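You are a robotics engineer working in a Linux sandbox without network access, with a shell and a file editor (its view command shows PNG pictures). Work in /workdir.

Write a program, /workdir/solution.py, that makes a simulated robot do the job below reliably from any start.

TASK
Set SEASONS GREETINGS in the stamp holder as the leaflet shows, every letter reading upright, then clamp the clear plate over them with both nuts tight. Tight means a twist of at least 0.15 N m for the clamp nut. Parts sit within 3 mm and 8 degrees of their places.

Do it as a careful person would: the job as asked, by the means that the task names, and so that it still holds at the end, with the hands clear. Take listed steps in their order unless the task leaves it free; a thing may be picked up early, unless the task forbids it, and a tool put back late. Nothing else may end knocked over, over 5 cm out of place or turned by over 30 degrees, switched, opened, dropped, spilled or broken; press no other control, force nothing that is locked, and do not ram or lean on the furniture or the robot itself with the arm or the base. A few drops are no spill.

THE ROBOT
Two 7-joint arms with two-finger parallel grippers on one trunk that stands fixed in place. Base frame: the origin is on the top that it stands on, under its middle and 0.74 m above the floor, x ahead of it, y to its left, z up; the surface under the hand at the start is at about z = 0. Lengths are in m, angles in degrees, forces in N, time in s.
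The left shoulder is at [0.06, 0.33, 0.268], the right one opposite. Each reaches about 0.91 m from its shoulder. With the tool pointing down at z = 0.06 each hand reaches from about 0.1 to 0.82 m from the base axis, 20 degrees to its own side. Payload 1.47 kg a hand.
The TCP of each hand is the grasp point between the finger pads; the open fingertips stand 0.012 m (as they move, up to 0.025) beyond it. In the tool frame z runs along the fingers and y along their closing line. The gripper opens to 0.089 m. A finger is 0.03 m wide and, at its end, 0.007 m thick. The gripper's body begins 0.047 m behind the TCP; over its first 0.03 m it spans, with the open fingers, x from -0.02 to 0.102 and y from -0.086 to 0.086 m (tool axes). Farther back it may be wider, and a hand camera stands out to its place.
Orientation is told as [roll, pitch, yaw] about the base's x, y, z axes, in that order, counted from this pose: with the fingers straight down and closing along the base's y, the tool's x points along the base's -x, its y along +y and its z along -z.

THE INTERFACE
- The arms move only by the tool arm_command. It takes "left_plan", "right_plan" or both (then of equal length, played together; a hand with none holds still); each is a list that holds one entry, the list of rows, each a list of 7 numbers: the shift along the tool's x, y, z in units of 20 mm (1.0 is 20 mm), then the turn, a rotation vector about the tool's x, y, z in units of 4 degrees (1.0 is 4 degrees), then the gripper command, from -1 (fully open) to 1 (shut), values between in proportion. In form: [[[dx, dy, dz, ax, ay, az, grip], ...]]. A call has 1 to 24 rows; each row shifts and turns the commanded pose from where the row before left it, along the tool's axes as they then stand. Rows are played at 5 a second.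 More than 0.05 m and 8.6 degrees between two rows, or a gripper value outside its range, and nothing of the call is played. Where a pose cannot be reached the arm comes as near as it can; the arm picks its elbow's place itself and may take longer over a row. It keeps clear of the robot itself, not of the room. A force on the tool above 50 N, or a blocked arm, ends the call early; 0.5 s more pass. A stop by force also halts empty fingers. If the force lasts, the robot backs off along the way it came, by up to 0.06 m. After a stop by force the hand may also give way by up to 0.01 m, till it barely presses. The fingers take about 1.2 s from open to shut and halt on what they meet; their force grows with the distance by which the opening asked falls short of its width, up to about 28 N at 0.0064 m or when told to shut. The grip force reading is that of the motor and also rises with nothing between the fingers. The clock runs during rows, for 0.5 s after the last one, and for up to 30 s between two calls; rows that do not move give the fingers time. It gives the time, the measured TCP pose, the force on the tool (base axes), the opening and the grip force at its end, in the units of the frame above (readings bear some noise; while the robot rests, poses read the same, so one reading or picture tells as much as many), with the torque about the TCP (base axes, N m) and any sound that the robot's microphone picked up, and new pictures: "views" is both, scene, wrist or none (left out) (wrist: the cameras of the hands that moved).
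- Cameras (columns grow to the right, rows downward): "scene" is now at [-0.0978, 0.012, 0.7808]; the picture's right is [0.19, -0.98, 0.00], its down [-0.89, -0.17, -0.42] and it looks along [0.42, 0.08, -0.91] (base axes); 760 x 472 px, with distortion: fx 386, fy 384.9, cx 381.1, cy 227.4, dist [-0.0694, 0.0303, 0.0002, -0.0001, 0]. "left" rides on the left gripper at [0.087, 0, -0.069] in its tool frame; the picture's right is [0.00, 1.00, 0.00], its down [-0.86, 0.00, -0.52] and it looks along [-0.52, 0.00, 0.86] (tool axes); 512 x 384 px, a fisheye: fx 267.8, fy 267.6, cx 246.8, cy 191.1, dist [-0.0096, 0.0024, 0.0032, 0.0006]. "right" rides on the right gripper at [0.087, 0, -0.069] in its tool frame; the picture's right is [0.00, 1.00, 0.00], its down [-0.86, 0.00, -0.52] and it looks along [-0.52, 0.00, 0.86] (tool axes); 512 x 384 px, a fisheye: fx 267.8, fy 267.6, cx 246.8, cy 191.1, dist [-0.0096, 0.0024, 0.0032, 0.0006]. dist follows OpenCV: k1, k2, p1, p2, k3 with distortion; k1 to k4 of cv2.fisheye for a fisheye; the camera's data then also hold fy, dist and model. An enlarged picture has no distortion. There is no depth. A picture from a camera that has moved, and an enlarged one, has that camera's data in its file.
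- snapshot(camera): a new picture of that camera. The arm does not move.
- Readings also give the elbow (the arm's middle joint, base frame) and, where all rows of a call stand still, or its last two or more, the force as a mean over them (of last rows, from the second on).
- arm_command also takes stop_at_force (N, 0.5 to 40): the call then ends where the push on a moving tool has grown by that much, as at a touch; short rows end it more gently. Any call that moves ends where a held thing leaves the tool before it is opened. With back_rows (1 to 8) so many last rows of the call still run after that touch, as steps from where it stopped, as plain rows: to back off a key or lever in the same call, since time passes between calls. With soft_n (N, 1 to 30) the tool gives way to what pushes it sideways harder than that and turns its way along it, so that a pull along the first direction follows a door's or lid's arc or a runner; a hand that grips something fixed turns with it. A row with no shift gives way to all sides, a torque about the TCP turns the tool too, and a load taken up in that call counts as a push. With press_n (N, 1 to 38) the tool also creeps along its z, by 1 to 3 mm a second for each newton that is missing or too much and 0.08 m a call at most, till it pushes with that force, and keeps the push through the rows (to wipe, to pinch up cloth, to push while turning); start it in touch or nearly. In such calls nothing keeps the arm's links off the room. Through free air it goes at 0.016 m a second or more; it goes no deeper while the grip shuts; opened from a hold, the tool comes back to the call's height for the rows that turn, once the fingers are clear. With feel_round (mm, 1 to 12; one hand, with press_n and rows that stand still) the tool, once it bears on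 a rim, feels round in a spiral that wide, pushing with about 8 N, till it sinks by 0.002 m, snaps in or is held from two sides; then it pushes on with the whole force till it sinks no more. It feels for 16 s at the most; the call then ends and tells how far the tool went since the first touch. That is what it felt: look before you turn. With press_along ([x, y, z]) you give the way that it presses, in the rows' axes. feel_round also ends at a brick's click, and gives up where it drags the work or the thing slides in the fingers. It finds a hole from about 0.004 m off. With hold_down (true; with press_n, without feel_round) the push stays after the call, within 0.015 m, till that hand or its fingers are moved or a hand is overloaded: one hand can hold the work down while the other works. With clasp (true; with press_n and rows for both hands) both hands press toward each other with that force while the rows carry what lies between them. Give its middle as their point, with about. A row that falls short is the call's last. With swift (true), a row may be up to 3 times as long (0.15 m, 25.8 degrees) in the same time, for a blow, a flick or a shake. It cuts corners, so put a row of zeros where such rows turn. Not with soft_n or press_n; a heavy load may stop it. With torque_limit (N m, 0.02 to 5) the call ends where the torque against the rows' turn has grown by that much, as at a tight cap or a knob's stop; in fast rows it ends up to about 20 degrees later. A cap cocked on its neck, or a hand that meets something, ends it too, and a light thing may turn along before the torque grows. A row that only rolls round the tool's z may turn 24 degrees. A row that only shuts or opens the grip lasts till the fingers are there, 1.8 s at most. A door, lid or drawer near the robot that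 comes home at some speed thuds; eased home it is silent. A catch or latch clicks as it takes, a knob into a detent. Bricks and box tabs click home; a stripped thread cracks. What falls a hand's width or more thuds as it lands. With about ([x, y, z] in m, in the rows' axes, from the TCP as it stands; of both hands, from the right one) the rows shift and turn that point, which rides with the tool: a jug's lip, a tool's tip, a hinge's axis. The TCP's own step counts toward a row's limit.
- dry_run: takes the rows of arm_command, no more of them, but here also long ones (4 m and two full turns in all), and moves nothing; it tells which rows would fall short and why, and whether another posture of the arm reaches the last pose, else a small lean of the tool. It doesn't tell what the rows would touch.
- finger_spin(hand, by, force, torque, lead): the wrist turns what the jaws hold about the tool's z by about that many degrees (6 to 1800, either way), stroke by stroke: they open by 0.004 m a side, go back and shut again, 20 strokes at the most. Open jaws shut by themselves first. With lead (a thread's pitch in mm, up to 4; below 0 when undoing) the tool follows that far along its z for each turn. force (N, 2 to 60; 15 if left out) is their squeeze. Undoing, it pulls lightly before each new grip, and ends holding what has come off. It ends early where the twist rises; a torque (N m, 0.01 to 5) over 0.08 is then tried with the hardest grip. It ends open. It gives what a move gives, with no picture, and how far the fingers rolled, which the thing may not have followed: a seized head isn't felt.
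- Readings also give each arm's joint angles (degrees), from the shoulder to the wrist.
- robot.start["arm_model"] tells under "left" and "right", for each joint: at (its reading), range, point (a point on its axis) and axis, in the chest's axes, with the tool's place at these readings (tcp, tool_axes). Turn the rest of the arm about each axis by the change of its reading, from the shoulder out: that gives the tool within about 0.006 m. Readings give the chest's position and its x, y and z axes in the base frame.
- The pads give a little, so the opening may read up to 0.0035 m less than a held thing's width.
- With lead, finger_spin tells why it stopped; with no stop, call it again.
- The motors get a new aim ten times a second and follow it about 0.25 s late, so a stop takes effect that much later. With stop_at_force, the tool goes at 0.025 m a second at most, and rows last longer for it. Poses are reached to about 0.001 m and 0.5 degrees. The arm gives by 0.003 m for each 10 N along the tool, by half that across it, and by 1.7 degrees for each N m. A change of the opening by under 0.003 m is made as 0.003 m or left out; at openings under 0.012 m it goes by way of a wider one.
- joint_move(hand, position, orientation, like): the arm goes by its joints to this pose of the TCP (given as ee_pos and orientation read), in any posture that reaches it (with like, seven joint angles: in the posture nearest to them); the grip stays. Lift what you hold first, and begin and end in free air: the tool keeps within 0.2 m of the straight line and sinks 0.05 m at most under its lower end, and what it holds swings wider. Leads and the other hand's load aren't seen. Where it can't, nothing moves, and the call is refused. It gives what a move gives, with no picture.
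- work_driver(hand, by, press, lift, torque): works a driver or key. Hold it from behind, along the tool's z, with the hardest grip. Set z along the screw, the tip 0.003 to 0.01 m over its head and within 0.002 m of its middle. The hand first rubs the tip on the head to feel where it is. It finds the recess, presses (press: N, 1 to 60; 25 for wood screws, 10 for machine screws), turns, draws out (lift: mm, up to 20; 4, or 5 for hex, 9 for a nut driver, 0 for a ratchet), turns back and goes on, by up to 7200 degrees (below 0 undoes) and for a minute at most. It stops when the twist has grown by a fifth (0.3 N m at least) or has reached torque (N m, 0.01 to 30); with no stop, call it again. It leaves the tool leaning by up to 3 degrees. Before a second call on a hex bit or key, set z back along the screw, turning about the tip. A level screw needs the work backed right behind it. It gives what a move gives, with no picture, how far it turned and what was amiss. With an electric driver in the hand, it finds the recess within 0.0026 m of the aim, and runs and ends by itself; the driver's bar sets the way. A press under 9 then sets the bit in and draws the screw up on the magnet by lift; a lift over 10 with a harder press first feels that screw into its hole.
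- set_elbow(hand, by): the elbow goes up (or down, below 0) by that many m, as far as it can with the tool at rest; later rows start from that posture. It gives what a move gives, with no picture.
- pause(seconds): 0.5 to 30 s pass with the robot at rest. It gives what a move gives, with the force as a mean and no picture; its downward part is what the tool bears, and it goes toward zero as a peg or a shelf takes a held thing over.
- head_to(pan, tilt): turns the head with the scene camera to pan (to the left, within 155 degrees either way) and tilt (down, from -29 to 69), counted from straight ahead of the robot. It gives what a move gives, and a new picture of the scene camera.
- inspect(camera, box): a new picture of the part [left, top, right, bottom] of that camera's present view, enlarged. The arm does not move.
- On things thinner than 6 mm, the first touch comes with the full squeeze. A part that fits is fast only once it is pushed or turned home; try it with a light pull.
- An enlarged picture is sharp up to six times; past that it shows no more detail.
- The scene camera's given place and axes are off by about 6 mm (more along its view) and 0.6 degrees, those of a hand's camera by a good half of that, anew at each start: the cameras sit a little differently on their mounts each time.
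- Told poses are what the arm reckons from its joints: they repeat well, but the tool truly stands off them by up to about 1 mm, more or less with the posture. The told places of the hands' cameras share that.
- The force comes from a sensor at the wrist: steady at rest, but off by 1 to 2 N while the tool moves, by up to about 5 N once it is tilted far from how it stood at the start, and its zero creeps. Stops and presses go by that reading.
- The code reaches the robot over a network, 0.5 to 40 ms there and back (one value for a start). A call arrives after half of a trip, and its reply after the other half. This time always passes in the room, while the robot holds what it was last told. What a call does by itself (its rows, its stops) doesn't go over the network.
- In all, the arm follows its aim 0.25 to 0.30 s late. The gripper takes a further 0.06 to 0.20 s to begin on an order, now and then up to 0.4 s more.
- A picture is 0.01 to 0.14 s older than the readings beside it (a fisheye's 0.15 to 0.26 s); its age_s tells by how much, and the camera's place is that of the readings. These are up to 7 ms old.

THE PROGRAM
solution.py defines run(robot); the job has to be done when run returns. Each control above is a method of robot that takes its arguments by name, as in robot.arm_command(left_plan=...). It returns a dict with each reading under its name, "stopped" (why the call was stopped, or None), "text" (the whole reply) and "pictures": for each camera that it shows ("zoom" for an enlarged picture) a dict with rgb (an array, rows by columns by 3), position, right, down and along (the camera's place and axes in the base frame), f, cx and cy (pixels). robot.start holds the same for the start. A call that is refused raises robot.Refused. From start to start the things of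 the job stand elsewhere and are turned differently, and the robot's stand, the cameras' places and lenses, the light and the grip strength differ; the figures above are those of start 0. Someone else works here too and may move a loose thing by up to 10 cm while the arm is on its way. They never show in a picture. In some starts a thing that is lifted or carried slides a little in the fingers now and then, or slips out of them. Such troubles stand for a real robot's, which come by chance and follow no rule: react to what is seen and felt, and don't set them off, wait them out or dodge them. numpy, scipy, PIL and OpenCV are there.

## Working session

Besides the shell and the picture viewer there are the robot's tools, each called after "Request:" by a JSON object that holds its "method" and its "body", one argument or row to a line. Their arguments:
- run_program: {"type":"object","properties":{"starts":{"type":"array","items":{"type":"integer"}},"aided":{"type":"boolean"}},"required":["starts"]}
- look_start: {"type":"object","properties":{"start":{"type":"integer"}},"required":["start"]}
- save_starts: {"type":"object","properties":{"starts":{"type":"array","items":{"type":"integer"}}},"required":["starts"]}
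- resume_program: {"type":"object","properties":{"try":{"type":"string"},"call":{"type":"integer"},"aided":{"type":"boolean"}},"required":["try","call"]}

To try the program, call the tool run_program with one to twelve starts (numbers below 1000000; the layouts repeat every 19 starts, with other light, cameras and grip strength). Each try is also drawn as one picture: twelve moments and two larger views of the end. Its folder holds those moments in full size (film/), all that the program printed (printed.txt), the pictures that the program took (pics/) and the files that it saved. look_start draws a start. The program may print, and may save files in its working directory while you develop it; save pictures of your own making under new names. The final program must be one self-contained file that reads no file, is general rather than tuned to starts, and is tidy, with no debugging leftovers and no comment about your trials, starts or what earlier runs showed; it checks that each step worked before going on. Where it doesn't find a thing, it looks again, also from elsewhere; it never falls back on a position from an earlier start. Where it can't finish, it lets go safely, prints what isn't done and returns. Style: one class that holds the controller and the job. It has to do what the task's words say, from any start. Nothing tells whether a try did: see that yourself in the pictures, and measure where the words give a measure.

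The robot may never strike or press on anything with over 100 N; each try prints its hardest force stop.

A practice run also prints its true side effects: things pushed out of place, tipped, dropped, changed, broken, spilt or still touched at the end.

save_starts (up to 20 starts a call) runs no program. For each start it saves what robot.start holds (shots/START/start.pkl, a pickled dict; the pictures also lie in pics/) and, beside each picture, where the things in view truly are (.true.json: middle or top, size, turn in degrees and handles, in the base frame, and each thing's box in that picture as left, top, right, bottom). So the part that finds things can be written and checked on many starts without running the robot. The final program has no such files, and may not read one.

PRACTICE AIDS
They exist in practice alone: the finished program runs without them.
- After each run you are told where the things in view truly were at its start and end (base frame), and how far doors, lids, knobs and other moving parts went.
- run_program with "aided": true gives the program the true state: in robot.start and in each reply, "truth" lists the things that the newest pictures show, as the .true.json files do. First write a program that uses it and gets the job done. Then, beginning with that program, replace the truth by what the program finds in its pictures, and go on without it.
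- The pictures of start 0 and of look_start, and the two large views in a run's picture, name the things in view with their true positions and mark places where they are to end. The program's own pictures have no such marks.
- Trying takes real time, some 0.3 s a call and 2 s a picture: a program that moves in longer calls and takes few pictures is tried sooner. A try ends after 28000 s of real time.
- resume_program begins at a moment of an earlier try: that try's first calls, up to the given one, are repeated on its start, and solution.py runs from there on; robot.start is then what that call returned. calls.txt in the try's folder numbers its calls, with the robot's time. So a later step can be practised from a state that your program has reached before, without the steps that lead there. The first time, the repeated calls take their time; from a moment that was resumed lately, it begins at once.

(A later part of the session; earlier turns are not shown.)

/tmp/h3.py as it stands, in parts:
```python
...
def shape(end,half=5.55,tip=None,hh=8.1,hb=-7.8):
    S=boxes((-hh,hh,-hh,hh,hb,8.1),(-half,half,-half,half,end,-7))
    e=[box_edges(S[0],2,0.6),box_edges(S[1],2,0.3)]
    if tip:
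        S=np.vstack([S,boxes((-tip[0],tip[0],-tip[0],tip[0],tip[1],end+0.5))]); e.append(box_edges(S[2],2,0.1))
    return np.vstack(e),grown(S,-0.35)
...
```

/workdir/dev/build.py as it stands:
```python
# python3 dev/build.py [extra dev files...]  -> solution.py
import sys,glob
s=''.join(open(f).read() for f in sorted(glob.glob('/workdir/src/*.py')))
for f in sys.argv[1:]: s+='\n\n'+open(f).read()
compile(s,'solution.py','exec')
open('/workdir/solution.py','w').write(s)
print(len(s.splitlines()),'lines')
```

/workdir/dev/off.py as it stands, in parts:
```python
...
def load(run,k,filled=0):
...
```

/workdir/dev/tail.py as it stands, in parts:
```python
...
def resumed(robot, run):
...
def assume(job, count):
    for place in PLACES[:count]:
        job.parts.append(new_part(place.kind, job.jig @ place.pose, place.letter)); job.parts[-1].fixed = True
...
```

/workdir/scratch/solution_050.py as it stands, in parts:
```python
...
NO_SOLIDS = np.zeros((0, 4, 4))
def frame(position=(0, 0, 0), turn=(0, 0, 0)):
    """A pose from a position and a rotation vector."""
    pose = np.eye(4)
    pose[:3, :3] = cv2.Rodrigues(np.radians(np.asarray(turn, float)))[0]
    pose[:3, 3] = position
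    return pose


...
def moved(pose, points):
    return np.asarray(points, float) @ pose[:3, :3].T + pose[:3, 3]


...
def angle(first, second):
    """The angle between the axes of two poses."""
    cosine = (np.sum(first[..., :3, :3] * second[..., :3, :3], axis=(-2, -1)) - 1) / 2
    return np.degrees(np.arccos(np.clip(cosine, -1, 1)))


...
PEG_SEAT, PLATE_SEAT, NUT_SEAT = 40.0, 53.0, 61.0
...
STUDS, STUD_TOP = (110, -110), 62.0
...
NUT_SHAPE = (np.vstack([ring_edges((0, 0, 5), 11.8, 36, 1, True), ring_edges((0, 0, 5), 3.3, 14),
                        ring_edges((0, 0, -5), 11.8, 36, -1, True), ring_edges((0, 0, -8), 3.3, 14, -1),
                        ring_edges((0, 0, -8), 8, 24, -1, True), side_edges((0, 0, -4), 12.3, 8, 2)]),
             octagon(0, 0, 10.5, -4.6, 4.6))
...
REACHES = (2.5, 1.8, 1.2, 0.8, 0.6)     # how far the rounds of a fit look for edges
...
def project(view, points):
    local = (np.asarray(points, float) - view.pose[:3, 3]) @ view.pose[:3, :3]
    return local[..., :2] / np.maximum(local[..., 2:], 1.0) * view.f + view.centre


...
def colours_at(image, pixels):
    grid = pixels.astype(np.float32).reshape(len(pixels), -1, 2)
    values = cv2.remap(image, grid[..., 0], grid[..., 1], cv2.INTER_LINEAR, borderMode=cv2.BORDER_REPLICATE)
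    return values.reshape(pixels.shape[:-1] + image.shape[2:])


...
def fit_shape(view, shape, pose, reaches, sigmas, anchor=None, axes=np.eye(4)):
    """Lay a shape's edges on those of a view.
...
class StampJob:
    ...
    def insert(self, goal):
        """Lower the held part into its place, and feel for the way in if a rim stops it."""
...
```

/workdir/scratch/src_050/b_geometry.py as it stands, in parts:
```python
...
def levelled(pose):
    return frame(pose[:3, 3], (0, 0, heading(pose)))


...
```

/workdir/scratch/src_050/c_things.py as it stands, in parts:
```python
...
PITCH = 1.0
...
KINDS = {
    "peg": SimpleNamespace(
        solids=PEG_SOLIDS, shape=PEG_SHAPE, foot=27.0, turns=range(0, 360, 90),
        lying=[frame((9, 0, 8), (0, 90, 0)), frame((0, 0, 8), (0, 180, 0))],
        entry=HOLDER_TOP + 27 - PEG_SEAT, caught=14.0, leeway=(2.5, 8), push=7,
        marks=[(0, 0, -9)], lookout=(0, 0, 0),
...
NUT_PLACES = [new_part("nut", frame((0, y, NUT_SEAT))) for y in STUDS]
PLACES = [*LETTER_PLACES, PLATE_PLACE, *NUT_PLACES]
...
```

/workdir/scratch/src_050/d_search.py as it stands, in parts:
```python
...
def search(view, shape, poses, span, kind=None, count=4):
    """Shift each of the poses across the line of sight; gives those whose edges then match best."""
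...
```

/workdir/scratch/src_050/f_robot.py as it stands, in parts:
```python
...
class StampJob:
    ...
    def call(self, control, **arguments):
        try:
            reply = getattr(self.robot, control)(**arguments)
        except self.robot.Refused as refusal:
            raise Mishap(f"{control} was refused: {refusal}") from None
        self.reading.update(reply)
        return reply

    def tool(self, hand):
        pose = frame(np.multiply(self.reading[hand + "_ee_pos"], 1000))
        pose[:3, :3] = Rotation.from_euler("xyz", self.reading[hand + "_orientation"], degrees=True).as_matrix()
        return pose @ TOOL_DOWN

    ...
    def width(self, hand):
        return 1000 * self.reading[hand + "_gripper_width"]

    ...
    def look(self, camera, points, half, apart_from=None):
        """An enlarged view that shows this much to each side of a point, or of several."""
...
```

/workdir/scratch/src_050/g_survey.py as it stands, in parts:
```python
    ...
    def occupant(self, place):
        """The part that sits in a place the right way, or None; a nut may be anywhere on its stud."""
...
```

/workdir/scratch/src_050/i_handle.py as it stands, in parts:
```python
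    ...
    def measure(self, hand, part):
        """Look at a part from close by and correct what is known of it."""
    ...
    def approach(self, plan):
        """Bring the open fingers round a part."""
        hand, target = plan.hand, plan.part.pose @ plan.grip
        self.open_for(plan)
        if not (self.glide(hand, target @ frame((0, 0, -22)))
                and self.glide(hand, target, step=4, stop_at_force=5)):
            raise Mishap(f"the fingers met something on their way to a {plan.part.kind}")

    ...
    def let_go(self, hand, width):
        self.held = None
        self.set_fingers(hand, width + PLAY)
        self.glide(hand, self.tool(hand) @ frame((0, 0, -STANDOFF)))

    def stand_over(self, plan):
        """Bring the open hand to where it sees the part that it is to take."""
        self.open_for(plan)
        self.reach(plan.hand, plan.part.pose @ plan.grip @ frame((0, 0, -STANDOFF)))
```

View /workdir/scratch/a.png

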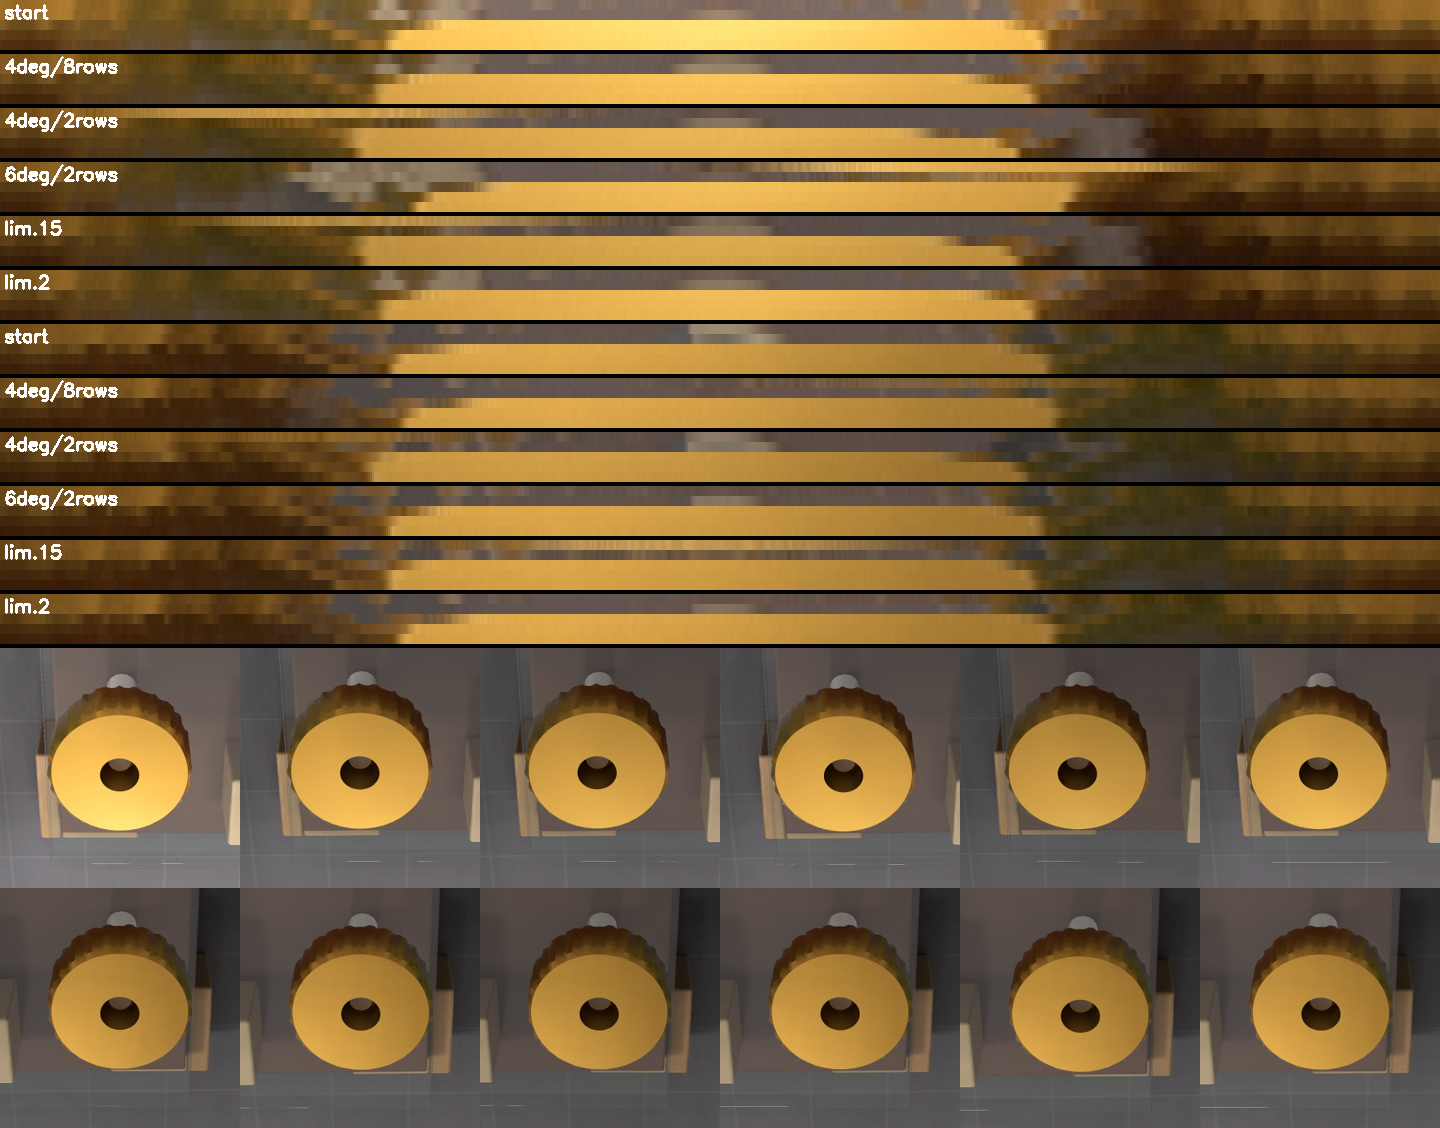

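```bash
cd /workdir && cat > dev/kn.py <<'E'
import sys,pickle,glob,numpy as np,cv2,math
sys.path.insert(0,'/workdir/scratch')
exec(open('/workdir/scratch/solution_050.py').read())
def strip(f):
    v=pickle.load(open(f,'rb')); v.image=cv2.imdecode(v.image,1).astype(np.float32)
    c=min((moved(v.jig,(0,y,NUT_SEAT)) for y in STUDS),key=lambda p:np.linalg.norm(p-v.pose[:3,3]))
    pose=frame(c); v.blockers=NO_SOLIDS
    pose,s=fit_shape(v,NUT_SHAPE,pose,REACHES+(0.5,0.4),(2,2,0.05,0.05,0.05,0.05))
    e=v.pose[:3,3]-pose[:3,3]; a0=math.atan2(e[1],e[0])
    a0=round(a0/(math.pi/4))*math.pi/4
    a=a0+np.radians(np.arange(-60,60,0.25))
    pts=np.array([[(12.2*math.cos(t),12.2*math.sin(t),z) for t in a] for z in np.arange(4,-4.1,-0.5)])+pose[:3,3]
    return colours_at(v.image,project(v,pts)),s,pose,v
rows=[];prev=None
for f in sorted(glob.glob(glob.glob('/workdir/runs/%s*'%sys.argv[1])[0]+'/v*.pkl')):
    k,s,pose,v=strip(f)
    g=np.log(k.sum(axis=2)+10)[3:-3].mean(axis=0); g=g-cv2.GaussianBlur(g[None],(0,0),30)[0]
    w=np.hanning(len(g)); t=np.arange(len(g))*0.25
    per=np.arange(10,25,0.1); amp=[abs(np.sum(g*w*np.exp(2j*np.pi*t/p))) for p in per]
    ph=np.angle(np.sum(g*w*np.exp(2j*np.pi*t/15)))*15/2/np.pi
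    print(f[-9:-4],'sup %.2f'%s,np.round(pose[:2,3],2),'period %.1f'%per[np.argmax(amp)],'phase %.1f deg'%ph)
    rows+=[cv2.resize(np.clip(k[:,:,::-1]*2,0,255).astype(np.uint8),(960,34)),np.zeros((3,960,3),np.uint8)]
cv2.imwrite('/workdir/scratch/a.png',np.vstack(rows))
E
python3 dev/kn.py 052
```

```text
v0003 sup 0.91 [390.31 169.66] period 15.3 phase 3.0 deg
v0005 sup 0.86 [390.33 169.63] period 15.5 phase 2.4 deg
v0018 sup 0.86 [390.43 169.78] period 15.3 phase 2.3 deg
v0031 sup 0.86 [390.47 170.05] period 15.3 phase 2.6 deg
v0044 sup 0.86 [390.15 169.23] period 15.3 phase 2.4 deg
v0057 sup 0.84 [390.31 170.01] period 15.3 phase 2.5 deg
v0070 sup 0.84 [390.39 169.71] period 15.2 phase 2.6 deg
v0074 sup 0.87 [389.62 -49.94] period 13.8 phase -5.8 deg
v0076 sup 0.81 [389.75 -50.  ] period 15.2 phase -6.8 deg
v0089 sup 0.83 [389.55 -50.17] period 14.9 phase -6.9 deg
v0102 sup 0.81 [389.74 -49.66] period 15.4 phase -6.9 deg
v0115 sup 0.85 [389.6  -49.96] period 15.3 phase -7.0 deg
v0129 sup 0.84 [389.27 -49.89] period 15.0 phase -7.0 deg
v0143 sup 0.84 [389.64 -50.1 ] period 15.2 phase -7.0 deg
```

View /workdir/scratch/a.png

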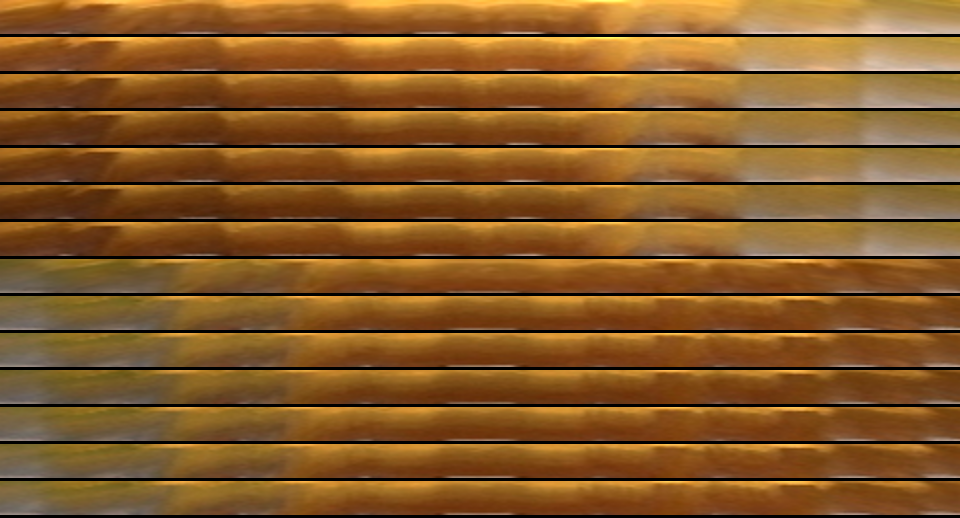

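```bash
cd /workdir && python3 - <<'E'
import glob,re
for d in sorted(glob.glob('runs/048_*')+glob.glob('runs/049_*')):
    out=[];test='-';stop=''
    for l in open(d+'/log.txt'):
        if 'stopped arm_command' in l and 'torque grew' in l: test='T'+re.search(r'row (\d)',l).group(1)
        if 'stopped finger_spin' in l: stop='!' if 'asked for' in l else '~'
        if 'measure nut' in l: m=re.findall(r'\[(.*?)\]',l)[0].split(); z=float(m[2]); y=float(m[1])
        if ' spin ' in l and 'rolled' in l:
            if 'torque' in l: out.append('%s:%s%d%s'%('%+d'%round(y,-1),test+'/',float(re.search(r'rolled ([-\d.]+)',l).group(1)),stop))
            test='-';stop=''
    print(d[5:],' '.join(out))
E
```

```text
048_start121 +120:-/180 -100:-/180 +120:-/180 -100:-/62! +120:-/180 -100:T8/28! +120:T8/180
048_start122 +170:-/180 -50:-/180 +170:-/180 -50:-/126! +170:T8/1! -50:T4/1!
048_start124 +220:-/180 +0:-/180 +220:-/180 +0:-/113! +220:T4/179 +0:T3/1!
048_start126 +170:-/180 -50:-/180 +170:-/180 -50:-/140~ +170:T8/86! -50:T3/1!
048_start128 +70:-/180 -150:-/180 +70:-/108! -150:-/180 +70:T8/29! -150:T8/1!
048_start129 +170:-/180 -50:-/180 +170:-/160~ -50:-/180 +170:T3/180 -50:T2/21!
048_start131 +170:-/180 -50:-/180 +170:-/180 -50:-/11! +170:T3/7! -50:T8/1!
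048_start132 +170:-/1000 -50:-/180 +170:-/180 -50:-/93! +170:-/160! -50:T3/180 +170:T8/1!
048_start134 +170:-/180 -50:-/180 +170:-/180 -50:-/140~ +170:T8/180 -50:-/43! +170:T8/180 -50:T4/180
048_start135 +70:-/180 -150:-/180 +70:-/180 -150:-/180 +70:-/180 -150:T4/180 +70:-/180 -150:-/180 +70:-/180 -150:-/180 +70:T2/180 -150:T6/180
048_start136 +170:-/180 -50:-/180 +170:T2/1! -50:-/180 +170:T3/60! -50:T4/1!
048_start138 
049_start141 +170:-/180 -50:-/180 +170:-/180 -50:-/100! +170:T6/1! -50:T3/180
049_start142 +170:-/180 -50:-/180 +170:-/180 -50:-/180 +170:T3/0! -50:T2/1!
049_start144 +120:-/1030 -100:-/180 +120:-/180 -100:-/140~ +120:T3/1! -100:T7/1!
049_start146 +170:-/180 -50:-/180 +170:-/180 -50:-/109! +170:-/86! -50:T4/1! +170:T2/17!
049_start147 +70:-/644! -150:T8/1! +70:T2/1!
049_start149 +170:-/180 -50:-/180 +170:-/180 -50:-/180 +170:T5/180 -50:T3/180
049_start152 +120:-/180 -100:-/180 +120:-/170! -100:-/100! +120:T2/17! -100:T2/7!
049_start154 +70:-/1120 -150:-/180 +70:T8/1! -150:-/102! +70:T3/180 -150:T2/86!
049_start155 +170:-/180 -50:-/180 +170:-/180 -50:-/180 +170:-/86! -50:-/151! +170:T7/1! -50:T4/1!
049_start156 +70:-/180 -150:-/990 +70:-/127! -150:-/102! +70:T7/1! -150:T2/1!
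049_start157 +170:-/180 -50:-/180 +170:-/120~ -50:-/110! +170:T2/180 -50:T5/1!
049_start158 +120:-/180 -100:-/180 +120:-/120! -100:-/92! +120:T5/29! -100:T8/29!
```

```bash
cd /workdir && cat > dev/x12.py <<'E'
def run(robot):
    job = resumed(robot, RUN)
    assume(job, len(PLACES))
    for place in NUT_PLACES:
        nut = job.occupant(place)
        plan = job.plan(nut, [nut.pose], KINDS["nut"].fine_grips); h = plan.hand
        job.stand_over(plan); nut.fixed = False; job.measure(h, nut); nut.pose, nut.fixed = levelled(nut.pose), True
        job.stand_over(plan); job.look(h, moved(nut.pose, (0, 0, 3)), 17, nut)
        for force, torque in TRIALS:
            job.approach(plan)
            t0 = job.reading['clock']
            r = job.call('finger_spin', hand=h, by=60.0, force=force, lead=PITCH, torque=torque)
            job.aims[h], job.openings[h] = job.tool(h), job.width(h)
            print('c%d' % _N[0], force, torque, 'rolled', r['fingers rolled'], 'strokes', r.get('strokes'), '%.0fs' % (r['clock'] - t0), r['stopped'], [l for l in r['text'].split('\n') if 'sound' in l or 'crack' in l or 'heard' in l])
            job.let_go(h, plan.width); job.stand_over(plan); job.look(h, moved(nut.pose, (0, 0, 3)), 17, nut)
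RUN = '049_start149'
TRIALS = [(30, 0.16), (30, 0.2), (30, 0.26), (60, 0.26), (60, 0.32), (60, 0.4)]
E
python3 dev/build.py dev/tail.py dev/x12.py
```

```text
2010 lines
```

Request:
{"method": "resume_program", "body": {
  "try": "049_start149",
  "call": 442
}}

```text
start 149: the program ran to its end; ended at 1209 s after 108 calls; force stops 0; side effects: none; picture: runs/053_start149/film.png
truly, at the start (base frame, m): peg letter s middle [0.468, 0.198, 0.028], turned 38.0 degrees; peg letter e middle [0.303, 0.346, 0.028], turned -120.0 degrees; peg letter a middle [0.497, -0.246, 0.028], turned -39.0 degrees; peg letter s middle [0.501, 0.16, 0.028], turned -55.0 degrees; peg letter o middle [0.5, -0.174, 0.028], turned -170.0 degrees; peg letter n middle [0.455, -0.165, 0.032], turned -90.0 degrees; peg letter s middle [0.33, 0.008, 0.028], turned 117.0 degrees; peg letter g middle [0.486, 0.329, 0.028], turned 136.0 degrees; peg letter r middle [0.468, 0.0, 0.028], turned 49.0 degrees; peg letter e middle [0.353, -0.256, 0.028], turned 35.0 degrees; peg letter e middle [0.249, 0.345, 0.028], turned -46.0 degrees; peg letter t middle [0.452, 0.373, 0.028], turned -27.0 degrees; peg letter i middle [0.337, -0.088, 0.028], turned -156.0 degrees; peg letter n middle [0.304, 0.293, 0.028], turned -78.0 degrees; peg letter g middle [0.306, -0.207, 0.028], turned 56.0 degrees; peg letter s middle [0.489, -0.071, 0.028], turned -68.0 degrees
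truly, at the end (base frame, m): peg letter s middle [0.411, 0.119, 0.03], turned -90.0 degrees; peg letter e middle [0.411, 0.099, 0.031], turned -90.0 degrees; peg letter a middle [0.411, 0.08, 0.031], turned -90.0 degrees; peg letter s middle [0.369, -0.02, 0.03], turned -90.0 degrees; peg letter n middle [0.41, 0.019, 0.031], turned -90.0 degrees; peg letter s middle [0.411, 0.059, 0.031], turned -90.0 degrees; peg letter g middle [0.369, 0.0, 0.03], turned -90.0 degrees; peg letter r middle [0.37, 0.12, 0.03], turned -90.0 degrees; peg letter e middle [0.369, 0.08, 0.03], turned -90.0 degrees; peg letter e middle [0.369, 0.1, 0.03], turned -90.0 degrees; peg letter t middle [0.369, 0.06, 0.03], turned -90.0 degrees; peg letter i middle [0.369, 0.04, 0.03], turned -90.0 degrees; peg letter n middle [0.369, 0.02, 0.03], turned -90.0 degrees; peg letter g middle [0.37, 0.14, 0.03], turned -90.0 degrees; peg letter s middle [0.411, 0.0, 0.031], turned -90.0 degrees; clear pressure plate middle [0.39, 0.06, 0.061], turned -91.0 degrees
c8 30 0.16 rolled 1.0 strokes 2 12s the twist at the wrist rose to the torque asked for []
c16 30 0.2 rolled 1.0 strokes 2 13s the twist at the wrist rose to the torque asked for []
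c24 30 0.26 rolled 60.0 strokes 1 8s None []
c32 60 0.26 rolled 41.0 strokes 2 15s the twist at the wrist rose to the torque asked for []
c40 60 0.32 rolled 60.0 strokes 1 8s None []
c48 60 0.4 rolled 60.0 strokes 1 8s None []
c62 30 0.16 rolled 2.0 strokes 2 13s the twist at the wrist rose to the torque asked for []
c70 30 0.2 rolled 2.0 strokes 2 13s the twist at the wrist rose to the torque asked for []
c78 30 0.26 rolled 60.0 strokes 2 16s None []
c86 60 0.26 rolled 60.0 strokes 1 8s None []
c94 60 0.32 rolled 60.0 strokes 1 8s None []
c102 60 0.4 rolled 60.0 strokes 1 7s None []
```

```bash
cd /workdir && cp scratch/solution_050.py solution.py && python3 dev/kn.py 053
```

```text
v0003 sup 0.91 [390.31 169.66] period 15.3 phase 3.1 deg
v0005 sup 0.86 [390.33 169.62] period 15.5 phase 2.4 deg
v0013 sup 0.86 [390.48 169.59] period 15.4 phase 2.3 deg
v0021 sup 0.87 [390.34 169.65] period 15.4 phase 2.1 deg
v0029 sup 0.85 [390.21 169.91] period 15.4 phase 2.2 deg
v0037 sup 0.86 [390.42 169.67] period 15.4 phase 1.9 deg
v0045 sup 0.86 [390.49 169.77] period 15.3 phase 1.8 deg
v0053 sup 0.87 [390.3  169.81] period 15.4 phase 1.9 deg
v0057 sup 0.84 [389.31 -50.48] period 14.4 phase -6.2 deg
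v0059 sup 0.82 [389.39 -50.33] period 15.0 phase -6.6 deg
v0067 sup 0.84 [389.43 -50.26] period 15.5 phase -6.6 deg
v0075 sup 0.83 [389.53 -50.14] period 15.4 phase -7.2 deg
v0083 sup 0.82 [389.56 -50.27] period 15.1 phase 6.9 deg
v0091 sup 0.83 [389.87 -50.25] period 15.5 phase 5.9 deg
v0099 sup 0.83 [389.57 -50.47] period 15.8 phase 5.4 deg
v0107 sup 0.82 [389.67 -50.21] period 15.8 phase 4.8 deg
```

```bash
cd /workdir && tail -1 runs/048_start135/calls.txt && sed -i "s/^RUN = .*/RUN = '048_start135'/; s/^TRIALS = .*/TRIALS = [(30, 0.15), (15, 0.17), (30, 0.17), (30, 0.18), (30, 0.2), (30, 0.22)]/; s/'rolled', r\['fingers rolled'\]/'rolled', r['fingers rolled']/" dev/x12.py && sed -i "s/            t0 = job.reading\['clock'\]/            job.set_fingers(h, 0); fg = job.reading[h + '_finger_force']; t0 = job.reading['clock']/; s/print('c%d' % _N\[0\], force/print('c%d' % _N[0], h, 'Fg', fg, force/" dev/x12.py && python3 dev/build.py dev/tail.py dev/x12.py
```

```text
607 1445.7 s joint_move
2010 lines
```

Request:
{"method": "resume_program", "body": {
  "try": "048_start135",
  "call": 607
}}

```text
start 135: the program ran to its end; ended at 1718 s after 116 calls; force stops 0; side effects: none; picture: runs/054_start135/film.png
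truly, at the start (base frame, m): peg letter s middle [0.453, 0.094, 0.028], turned -58.0 degrees; peg letter e middle [0.264, 0.252, 0.028], turned 59.0 degrees; peg letter a middle [0.302, -0.32, 0.028], turned 105.0 degrees; peg letter s middle [0.523, 0.088, 0.008], turned -67.0 degrees; peg letter o middle [0.258, -0.341, 0.028], turned -153.0 degrees; peg letter n middle [0.425, -0.348, 0.028], turned 89.0 degrees; peg letter s middle [0.5, -0.216, 0.028], turned -68.0 degrees; peg letter g middle [0.463, 0.265, 0.018], turned 107.0 degrees; peg letter r middle [0.483, 0.03, 0.028], turned -120.0 degrees; peg letter e middle [0.385, -0.359, 0.028], turned -18.0 degrees; peg letter e middle [0.376, 0.266, 0.028], turned 52.0 degrees; peg letter t middle [0.307, 0.207, 0.028], turned 77.0 degrees; peg letter i middle [0.474, -0.034, 0.028], turned -125.0 degrees; peg letter n middle [0.508, 0.21, 0.028], turned 45.0 degrees; peg letter g middle [0.348, -0.354, 0.028], turned 140.0 degrees; peg letter s middle [0.465, -0.18, 0.028], turned 51.0 degrees
truly, at the end (base frame, m): peg letter s middle [0.411, -0.039, 0.03], turned -90.0 degrees; peg letter e middle [0.369, 0.001, 0.03], turned -90.0 degrees; peg letter a middle [0.411, -0.02, 0.031], turned -90.0 degrees; peg letter s middle [0.369, -0.119, 0.031], turned -90.0 degrees; peg letter o middle [0.411, -0.059, 0.031], turned -90.0 degrees; peg letter n middle [0.411, -0.079, 0.031], turned 90.0 degrees; peg letter s middle [0.411, -0.099, 0.031], turned -90.0 degrees; peg letter g middle [0.369, -0.099, 0.031], turned -90.0 degrees; peg letter r middle [0.369, 0.021, 0.03], turned -90.0 degrees; peg letter e middle [0.369, -0.019, 0.03], turned -90.0 degrees; peg letter e middle [0.411, 0.001, 0.03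], turned -90.0 degrees; peg letter t middle [0.369, -0.039, 0.03], turned -90.0 degrees; peg letter i middle [0.369, -0.059, 0.03], turned -90.0 degrees; peg letter n middle [0.369, -0.079, 0.031], turned 90.0 degrees; peg letter g middle [0.37, 0.041, 0.03], turned -91.0 degrees; peg letter s middle [0.411, 0.02, 0.03], turned -90.0 degrees
c9 left Fg 19.9 30 0.15 rolled 28.0 strokes 2 14s the twist at the wrist rose to the torque asked for []
c18 left Fg 20.0 15 0.17 rolled 1.0 strokes 2 12s the twist at the wrist rose to the torque asked for []
c26 left Fg 20.3 30 0.17 rolled 0.0 strokes 2 12s the twist at the wrist rose to the torque asked for []
c34 left Fg 19.9 30 0.18 rolled 1.0 strokes 2 12s the twist at the wrist rose to the torque asked for []
c42 left Fg 19.7 30 0.2 rolled 1.0 strokes 2 12s the twist at the wrist rose to the torque asked for []
c50 left Fg 19.4 30 0.22 rolled 48.0 strokes 2 16s the twist at the wrist rose to the torque asked for []
c65 right Fg 19.9 30 0.15 rolled 2.0 strokes 2 12s the twist at the wrist rose to the torque asked for []
c74 right Fg 19.7 15 0.17 rolled 1.0 strokes 2 12s the twist at the wrist rose to the torque asked for []
c83 right Fg 19.9 30 0.17 rolled 1.0 strokes 2 12s the twist at the wrist rose to the torque asked for []
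c92 right Fg 19.9 30 0.18 rolled 1.0 strokes 2 13s the twist at the wrist rose to the torque asked for []
c101 right Fg 19.8 30 0.2 rolled 10.0 strokes 2 12s the twist at the wrist rose to the torque asked for []
c110 right Fg 20.1 30 0.22 rolled 60.0 strokes 2 16s None []
```

```bash
cd /workdir && cp scratch/solution_050.py solution.py && python3 dev/kn.py 054
```

```text
v0003 sup 0.89 [390.53  70.69] period 14.7 phase -2.7 deg
v0005 sup 0.84 [390.34  70.94] period 14.8 phase -3.0 deg
v0014 sup 0.84 [390.31  70.85] period 14.8 phase -3.4 deg
v0022 sup 0.84 [390.19  70.53] period 14.7 phase -3.5 deg
v0030 sup 0.84 [390.51  70.47] period 14.8 phase -3.9 deg
v0038 sup 0.85 [390.69  71.26] period 14.4 phase -3.7 deg
v0046 sup 0.85 [390.48  70.97] period 14.6 phase -4.0 deg
v0055 sup 0.84 [390.56  71.14] period 14.8 phase -4.2 deg
v0059 sup 0.88 [ 390.   -149.22] period 14.1 phase -5.1 deg
v0061 sup 0.86 [ 390.02 -149.18] period 14.7 phase -5.4 deg
v0070 sup 0.85 [ 389.73 -149.18] period 14.8 phase -5.3 deg
v0079 sup 0.82 [ 389.61 -149.33] period 14.6 phase -5.3 deg
v0088 sup 0.81 [ 389.63 -149.47] period 14.7 phase -5.8 deg
v0097 sup 0.83 [ 389.32 -149.36] period 14.9 phase -6.0 deg
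v0106 sup 0.83 [ 389.45 -149.38] period 14.8 phase -6.0 deg
v0115 sup 0.84 [ 389.14 -149.1 ] period 14.7 phase -7.0 deg
```

```bash
cd /workdir && grep -h "stopped finger_spin" runs/04[89]_*/log.txt | sed 's/.*stopped finger_spin //; s/\[\[.*//' | sort | uniq -c; cat runs/050_start171/pics/010_zoom.json | tr -d '\n ' | head -c 500; echo; for s in 162 169 170 171; do python3 - <<E
import glob
L=[l.split() for l in open('runs/050_start$s/calls.txt')]
fs=sorted(glob.glob('runs/050_start$s/pics/*_zoom.png'))
ins=[l[0] for l in L if l[3]=='inspect']
print($s,len(fs),len(ins),fs[-1][-12:],ins[-1])
E
done
```

```text
      1 it turns too hard, or the strokes slip, at about 0.16 N m 
      1 it turns too hard, or the strokes slip, at about 0.23 N m 
      1 it turns too hard, or the strokes slip, at about 0.24 N m 
      2 it turns too hard, or the strokes slip, at about 0.25 N m 
     57 the twist at the wrist rose to the torque asked for 
{"position":[0.3314,-0.0224,0.2391],"right":[-0.9999,0.0124,-0.0034],"down":[0.0088,0.8554,0.518],"along":[0.0094,0.5179,-0.8554],"f":321.5,"cx":255.3,"cy":387.7,"age_s":0.168}
162 151 151 609_zoom.png 555
169 118 118 564_zoom.png 517
170 209 209 781_zoom.png 736
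171 103 103 529_zoom.png 479
```

```bash
cd /workdir && grep -l "about 0.16 N m" runs/04[89]_*/log.txt; grep -h -A60 "about 0.16 N m" runs/04[89]_*/log.txt | grep -E "stopped| spin " | cut -c1-150; cat > dev/ev.py <<'E'
# python3 dev/ev.py RUN:call,call ... -> scratch/a.png  (pictures taken by those inspect calls of a final build)
import sys,glob,cv2,numpy as np
T=[]
for a in sys.argv[1:]:
    r,c=a.split(':'); d=glob.glob('/workdir/runs/%s*'%r)[0]
    ins=[int(l.split()[0]) for l in open(d+'/calls.txt') if l.split()[3]=='inspect']
    fs=sorted(glob.glob(d+'/pics/*_zoom.png'))
    for k in c.split(','):
        im=cv2.imread(fs[ins.index(int(k))]); s=300/max(im.shape[:2]); im=cv2.resize(im,None,fx=s,fy=s,interpolation=cv2.INTER_AREA)
        t=np.zeros((300,300,3),np.uint8); t[:im.shape[0],:im.shape[1]]=im
        cv2.putText(t,r[-3:]+' c'+k,(4,18),0,0.6,(0,255,255),2); T.append(t)
while len(T)%5: T.append(T[0]*0)
cv2.imwrite('/workdir/scratch/a.png',np.vstack([np.hstack(T[i:i+5]) for i in range(0,len(T),5)]))
E
p(){ awk -v a=$2 -v b=$3 '$1>=a&&$1<=b{printf "%s:%s ",$1,substr($4,1,4)}' runs/050_start$1/calls.txt; echo; }; p 162 360 372; p 162 408 450; p 169 318 332; p 169 344 356; p 170 56 69; p 170 87 100; p 170 392 403; p 170 421 462; p 171 250 266; p 171 272 284
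```

```text
runs/048_start134/log.txt
1179.7  1815 c546   stopped finger_spin it turns too hard, or the strokes slip, at about 0.16 N m [[0.9, -0.6, 0.1], [-0.4, -0.5, 0.6]]
1179.7  1815 c546   text fingers rolled: 140.0 | strokes: 3 | stopped: it turns too hard, or the strokes slip, at about 0.16 N m
1179.7  1815 c546 spin left 180 {'torque': 0.26} rolled 140.0 tool [389.9 -49.7  81.4] [ 76.7 162.7  -0.3] T [0.1, 0.11, 0.01] F [0.9, -0.6, 0.1]
1199.2  1840 c556   stopped arm_command stopped in row 8 (left hand): the torque grew by the amount asked; the commanded pose is now the measured one 
1217.8  1881 c557 spin left 180 {'torque': 0.26} rolled 180.0 tool [389.7 170.3  81.8] [-176.5   34.3   -0.2] T [0.08, 0.07, 0.02] F [0.7, -0.5, -0.4]
1247.8  1929 c568   stopped finger_spin the twist at the wrist rose to the torque asked for [[0.3, -0.3, -0.1], [-0.9, -0.5, 0.8]]
1247.8  1929 c568   text fingers rolled: 43.0 | strokes: 2 | stopped: the twist at the wrist rose to the torque asked for
1247.8  1929 c568 spin left 180 {'torque': 0.26} rolled 43.0 tool [389.9 -50.   82.9] [ 148.6 -101.4    0. ] T [0.05, 0.02, 0.01] F [0.3, -0.3, -0.1]
1262.5  1947 c578   stopped arm_command stopped in row 8 (left hand): the torque grew by the amount asked; the commanded pose is now the measured one 
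1289.5  1998 c579 spin left 180 {'torque': 0.26} rolled 180.0 tool [389.9 169.6  81.9] [-133.4  120.6   -0.2] T [0.01, 0.02, 0.01] F [0.2, 0.0, 0.0]
1302.2  2012 c588   stopped arm_command stopped in row 4 (left hand): the torque grew by the amount asked; the commanded pose is now the measured one 
1321.0  2050 c589 spin left 180 {'torque': 0.26} rolled 180.0 tool [389.9 -49.9  82.6] [ 65.5 167.6  -0.2] T [0.05, 0.01, 0.01] F [0.2, -0.3, -0.1]
360:arm_ 361:insp 362:arm_ 363:arm_ 364:fing 365:fing 366:arm_ 367:arm_ 368:insp 369:join 370:insp 371:insp 372:insp 
408:insp 409:insp 410:insp 411:insp 412:join 413:arm_ 414:insp 415:join 416:arm_ 417:insp 418:join 419:arm_ 420:insp 421:join 422:arm_ 423:insp 424:join 425:arm_ 426:insp 427:join 428:arm_ 429:insp 430:arm_ 431:join 432:join 433:join 434:join 435:arm_ 436:insp 437:arm_ 438:arm_ 439:arm_ 440:arm_ 441:join 442:arm_ 443:insp 444:arm_ 445:arm_ 446:arm_ 447:arm_ 448:insp 449:join 450:join 
318:insp 319:join 320:join 321:join 322:arm_ 323:insp 324:arm_ 325:arm_ 326:arm_ 327:arm_ 328:arm_ 329:arm_ 330:join 331:insp 332:insp 
344:insp 345:insp 346:arm_ 347:join 348:arm_ 349:insp 350:arm_ 351:arm_ 352:arm_ 353:arm_ 354:join 355:join 356:arm_ 
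56:insp 57:insp 58:join 59:arm_ 60:insp 61:arm_ 62:arm_ 63:arm_ 64:arm_ 65:arm_ 66:arm_ 67:join 68:insp 69:insp 
87:insp 88:insp 89:join 90:arm_ 91:insp 92:join 93:arm_ 94:insp 95:join 96:arm_ 97:insp 98:join 99:arm_ 100:insp 
392:join 393:arm_ 394:insp 395:arm_ 396:arm_ 397:arm_ 398:arm_ 399:insp 400:arm_ 401:join 402:insp 403:insp 
421:insp 422:insp 423:join 424:arm_ 425:insp 426:arm_ 427:arm_ 428:arm_ 429:arm_ 430:join 431:arm_ 432:insp 433:arm_ 434:arm_ 435:arm_ 436:arm_ 437:insp 438:join 439:arm_ 440:insp 441:arm_ 442:arm_ 443:arm_ 444:arm_ 445:join 446:arm_ 447:insp 448:arm_ 449:arm_ 450:arm_ 451:arm_ 452:insp 453:join 454:join 455:arm_ 456:insp 457:arm_ 458:arm_ 459:arm_ 460:join 461:insp 462:insp 
250:arm_ 251:arm_ 252:arm_ 253:insp 254:join 255:arm_ 256:insp 257:arm_ 258:arm_ 259:arm_ 260:arm_ 261:join 262:arm_ 263:arm_ 264:join 265:insp 266:insp 
272:insp 273:insp 274:join 275:arm_ 276:insp 277:arm_ 278:arm_ 279:arm_ 280:arm_ 281:join 282:arm_ 283:insp 284:arm_ 
```

```bash
cd /workdir && python3 dev/ev.py 050_start162:414,417,420,429,436 050_start169:318,323,349 050_start170:60,91,394,399,425,432,437,456 050_start171:256,276,283
```

```text
(no output)
```

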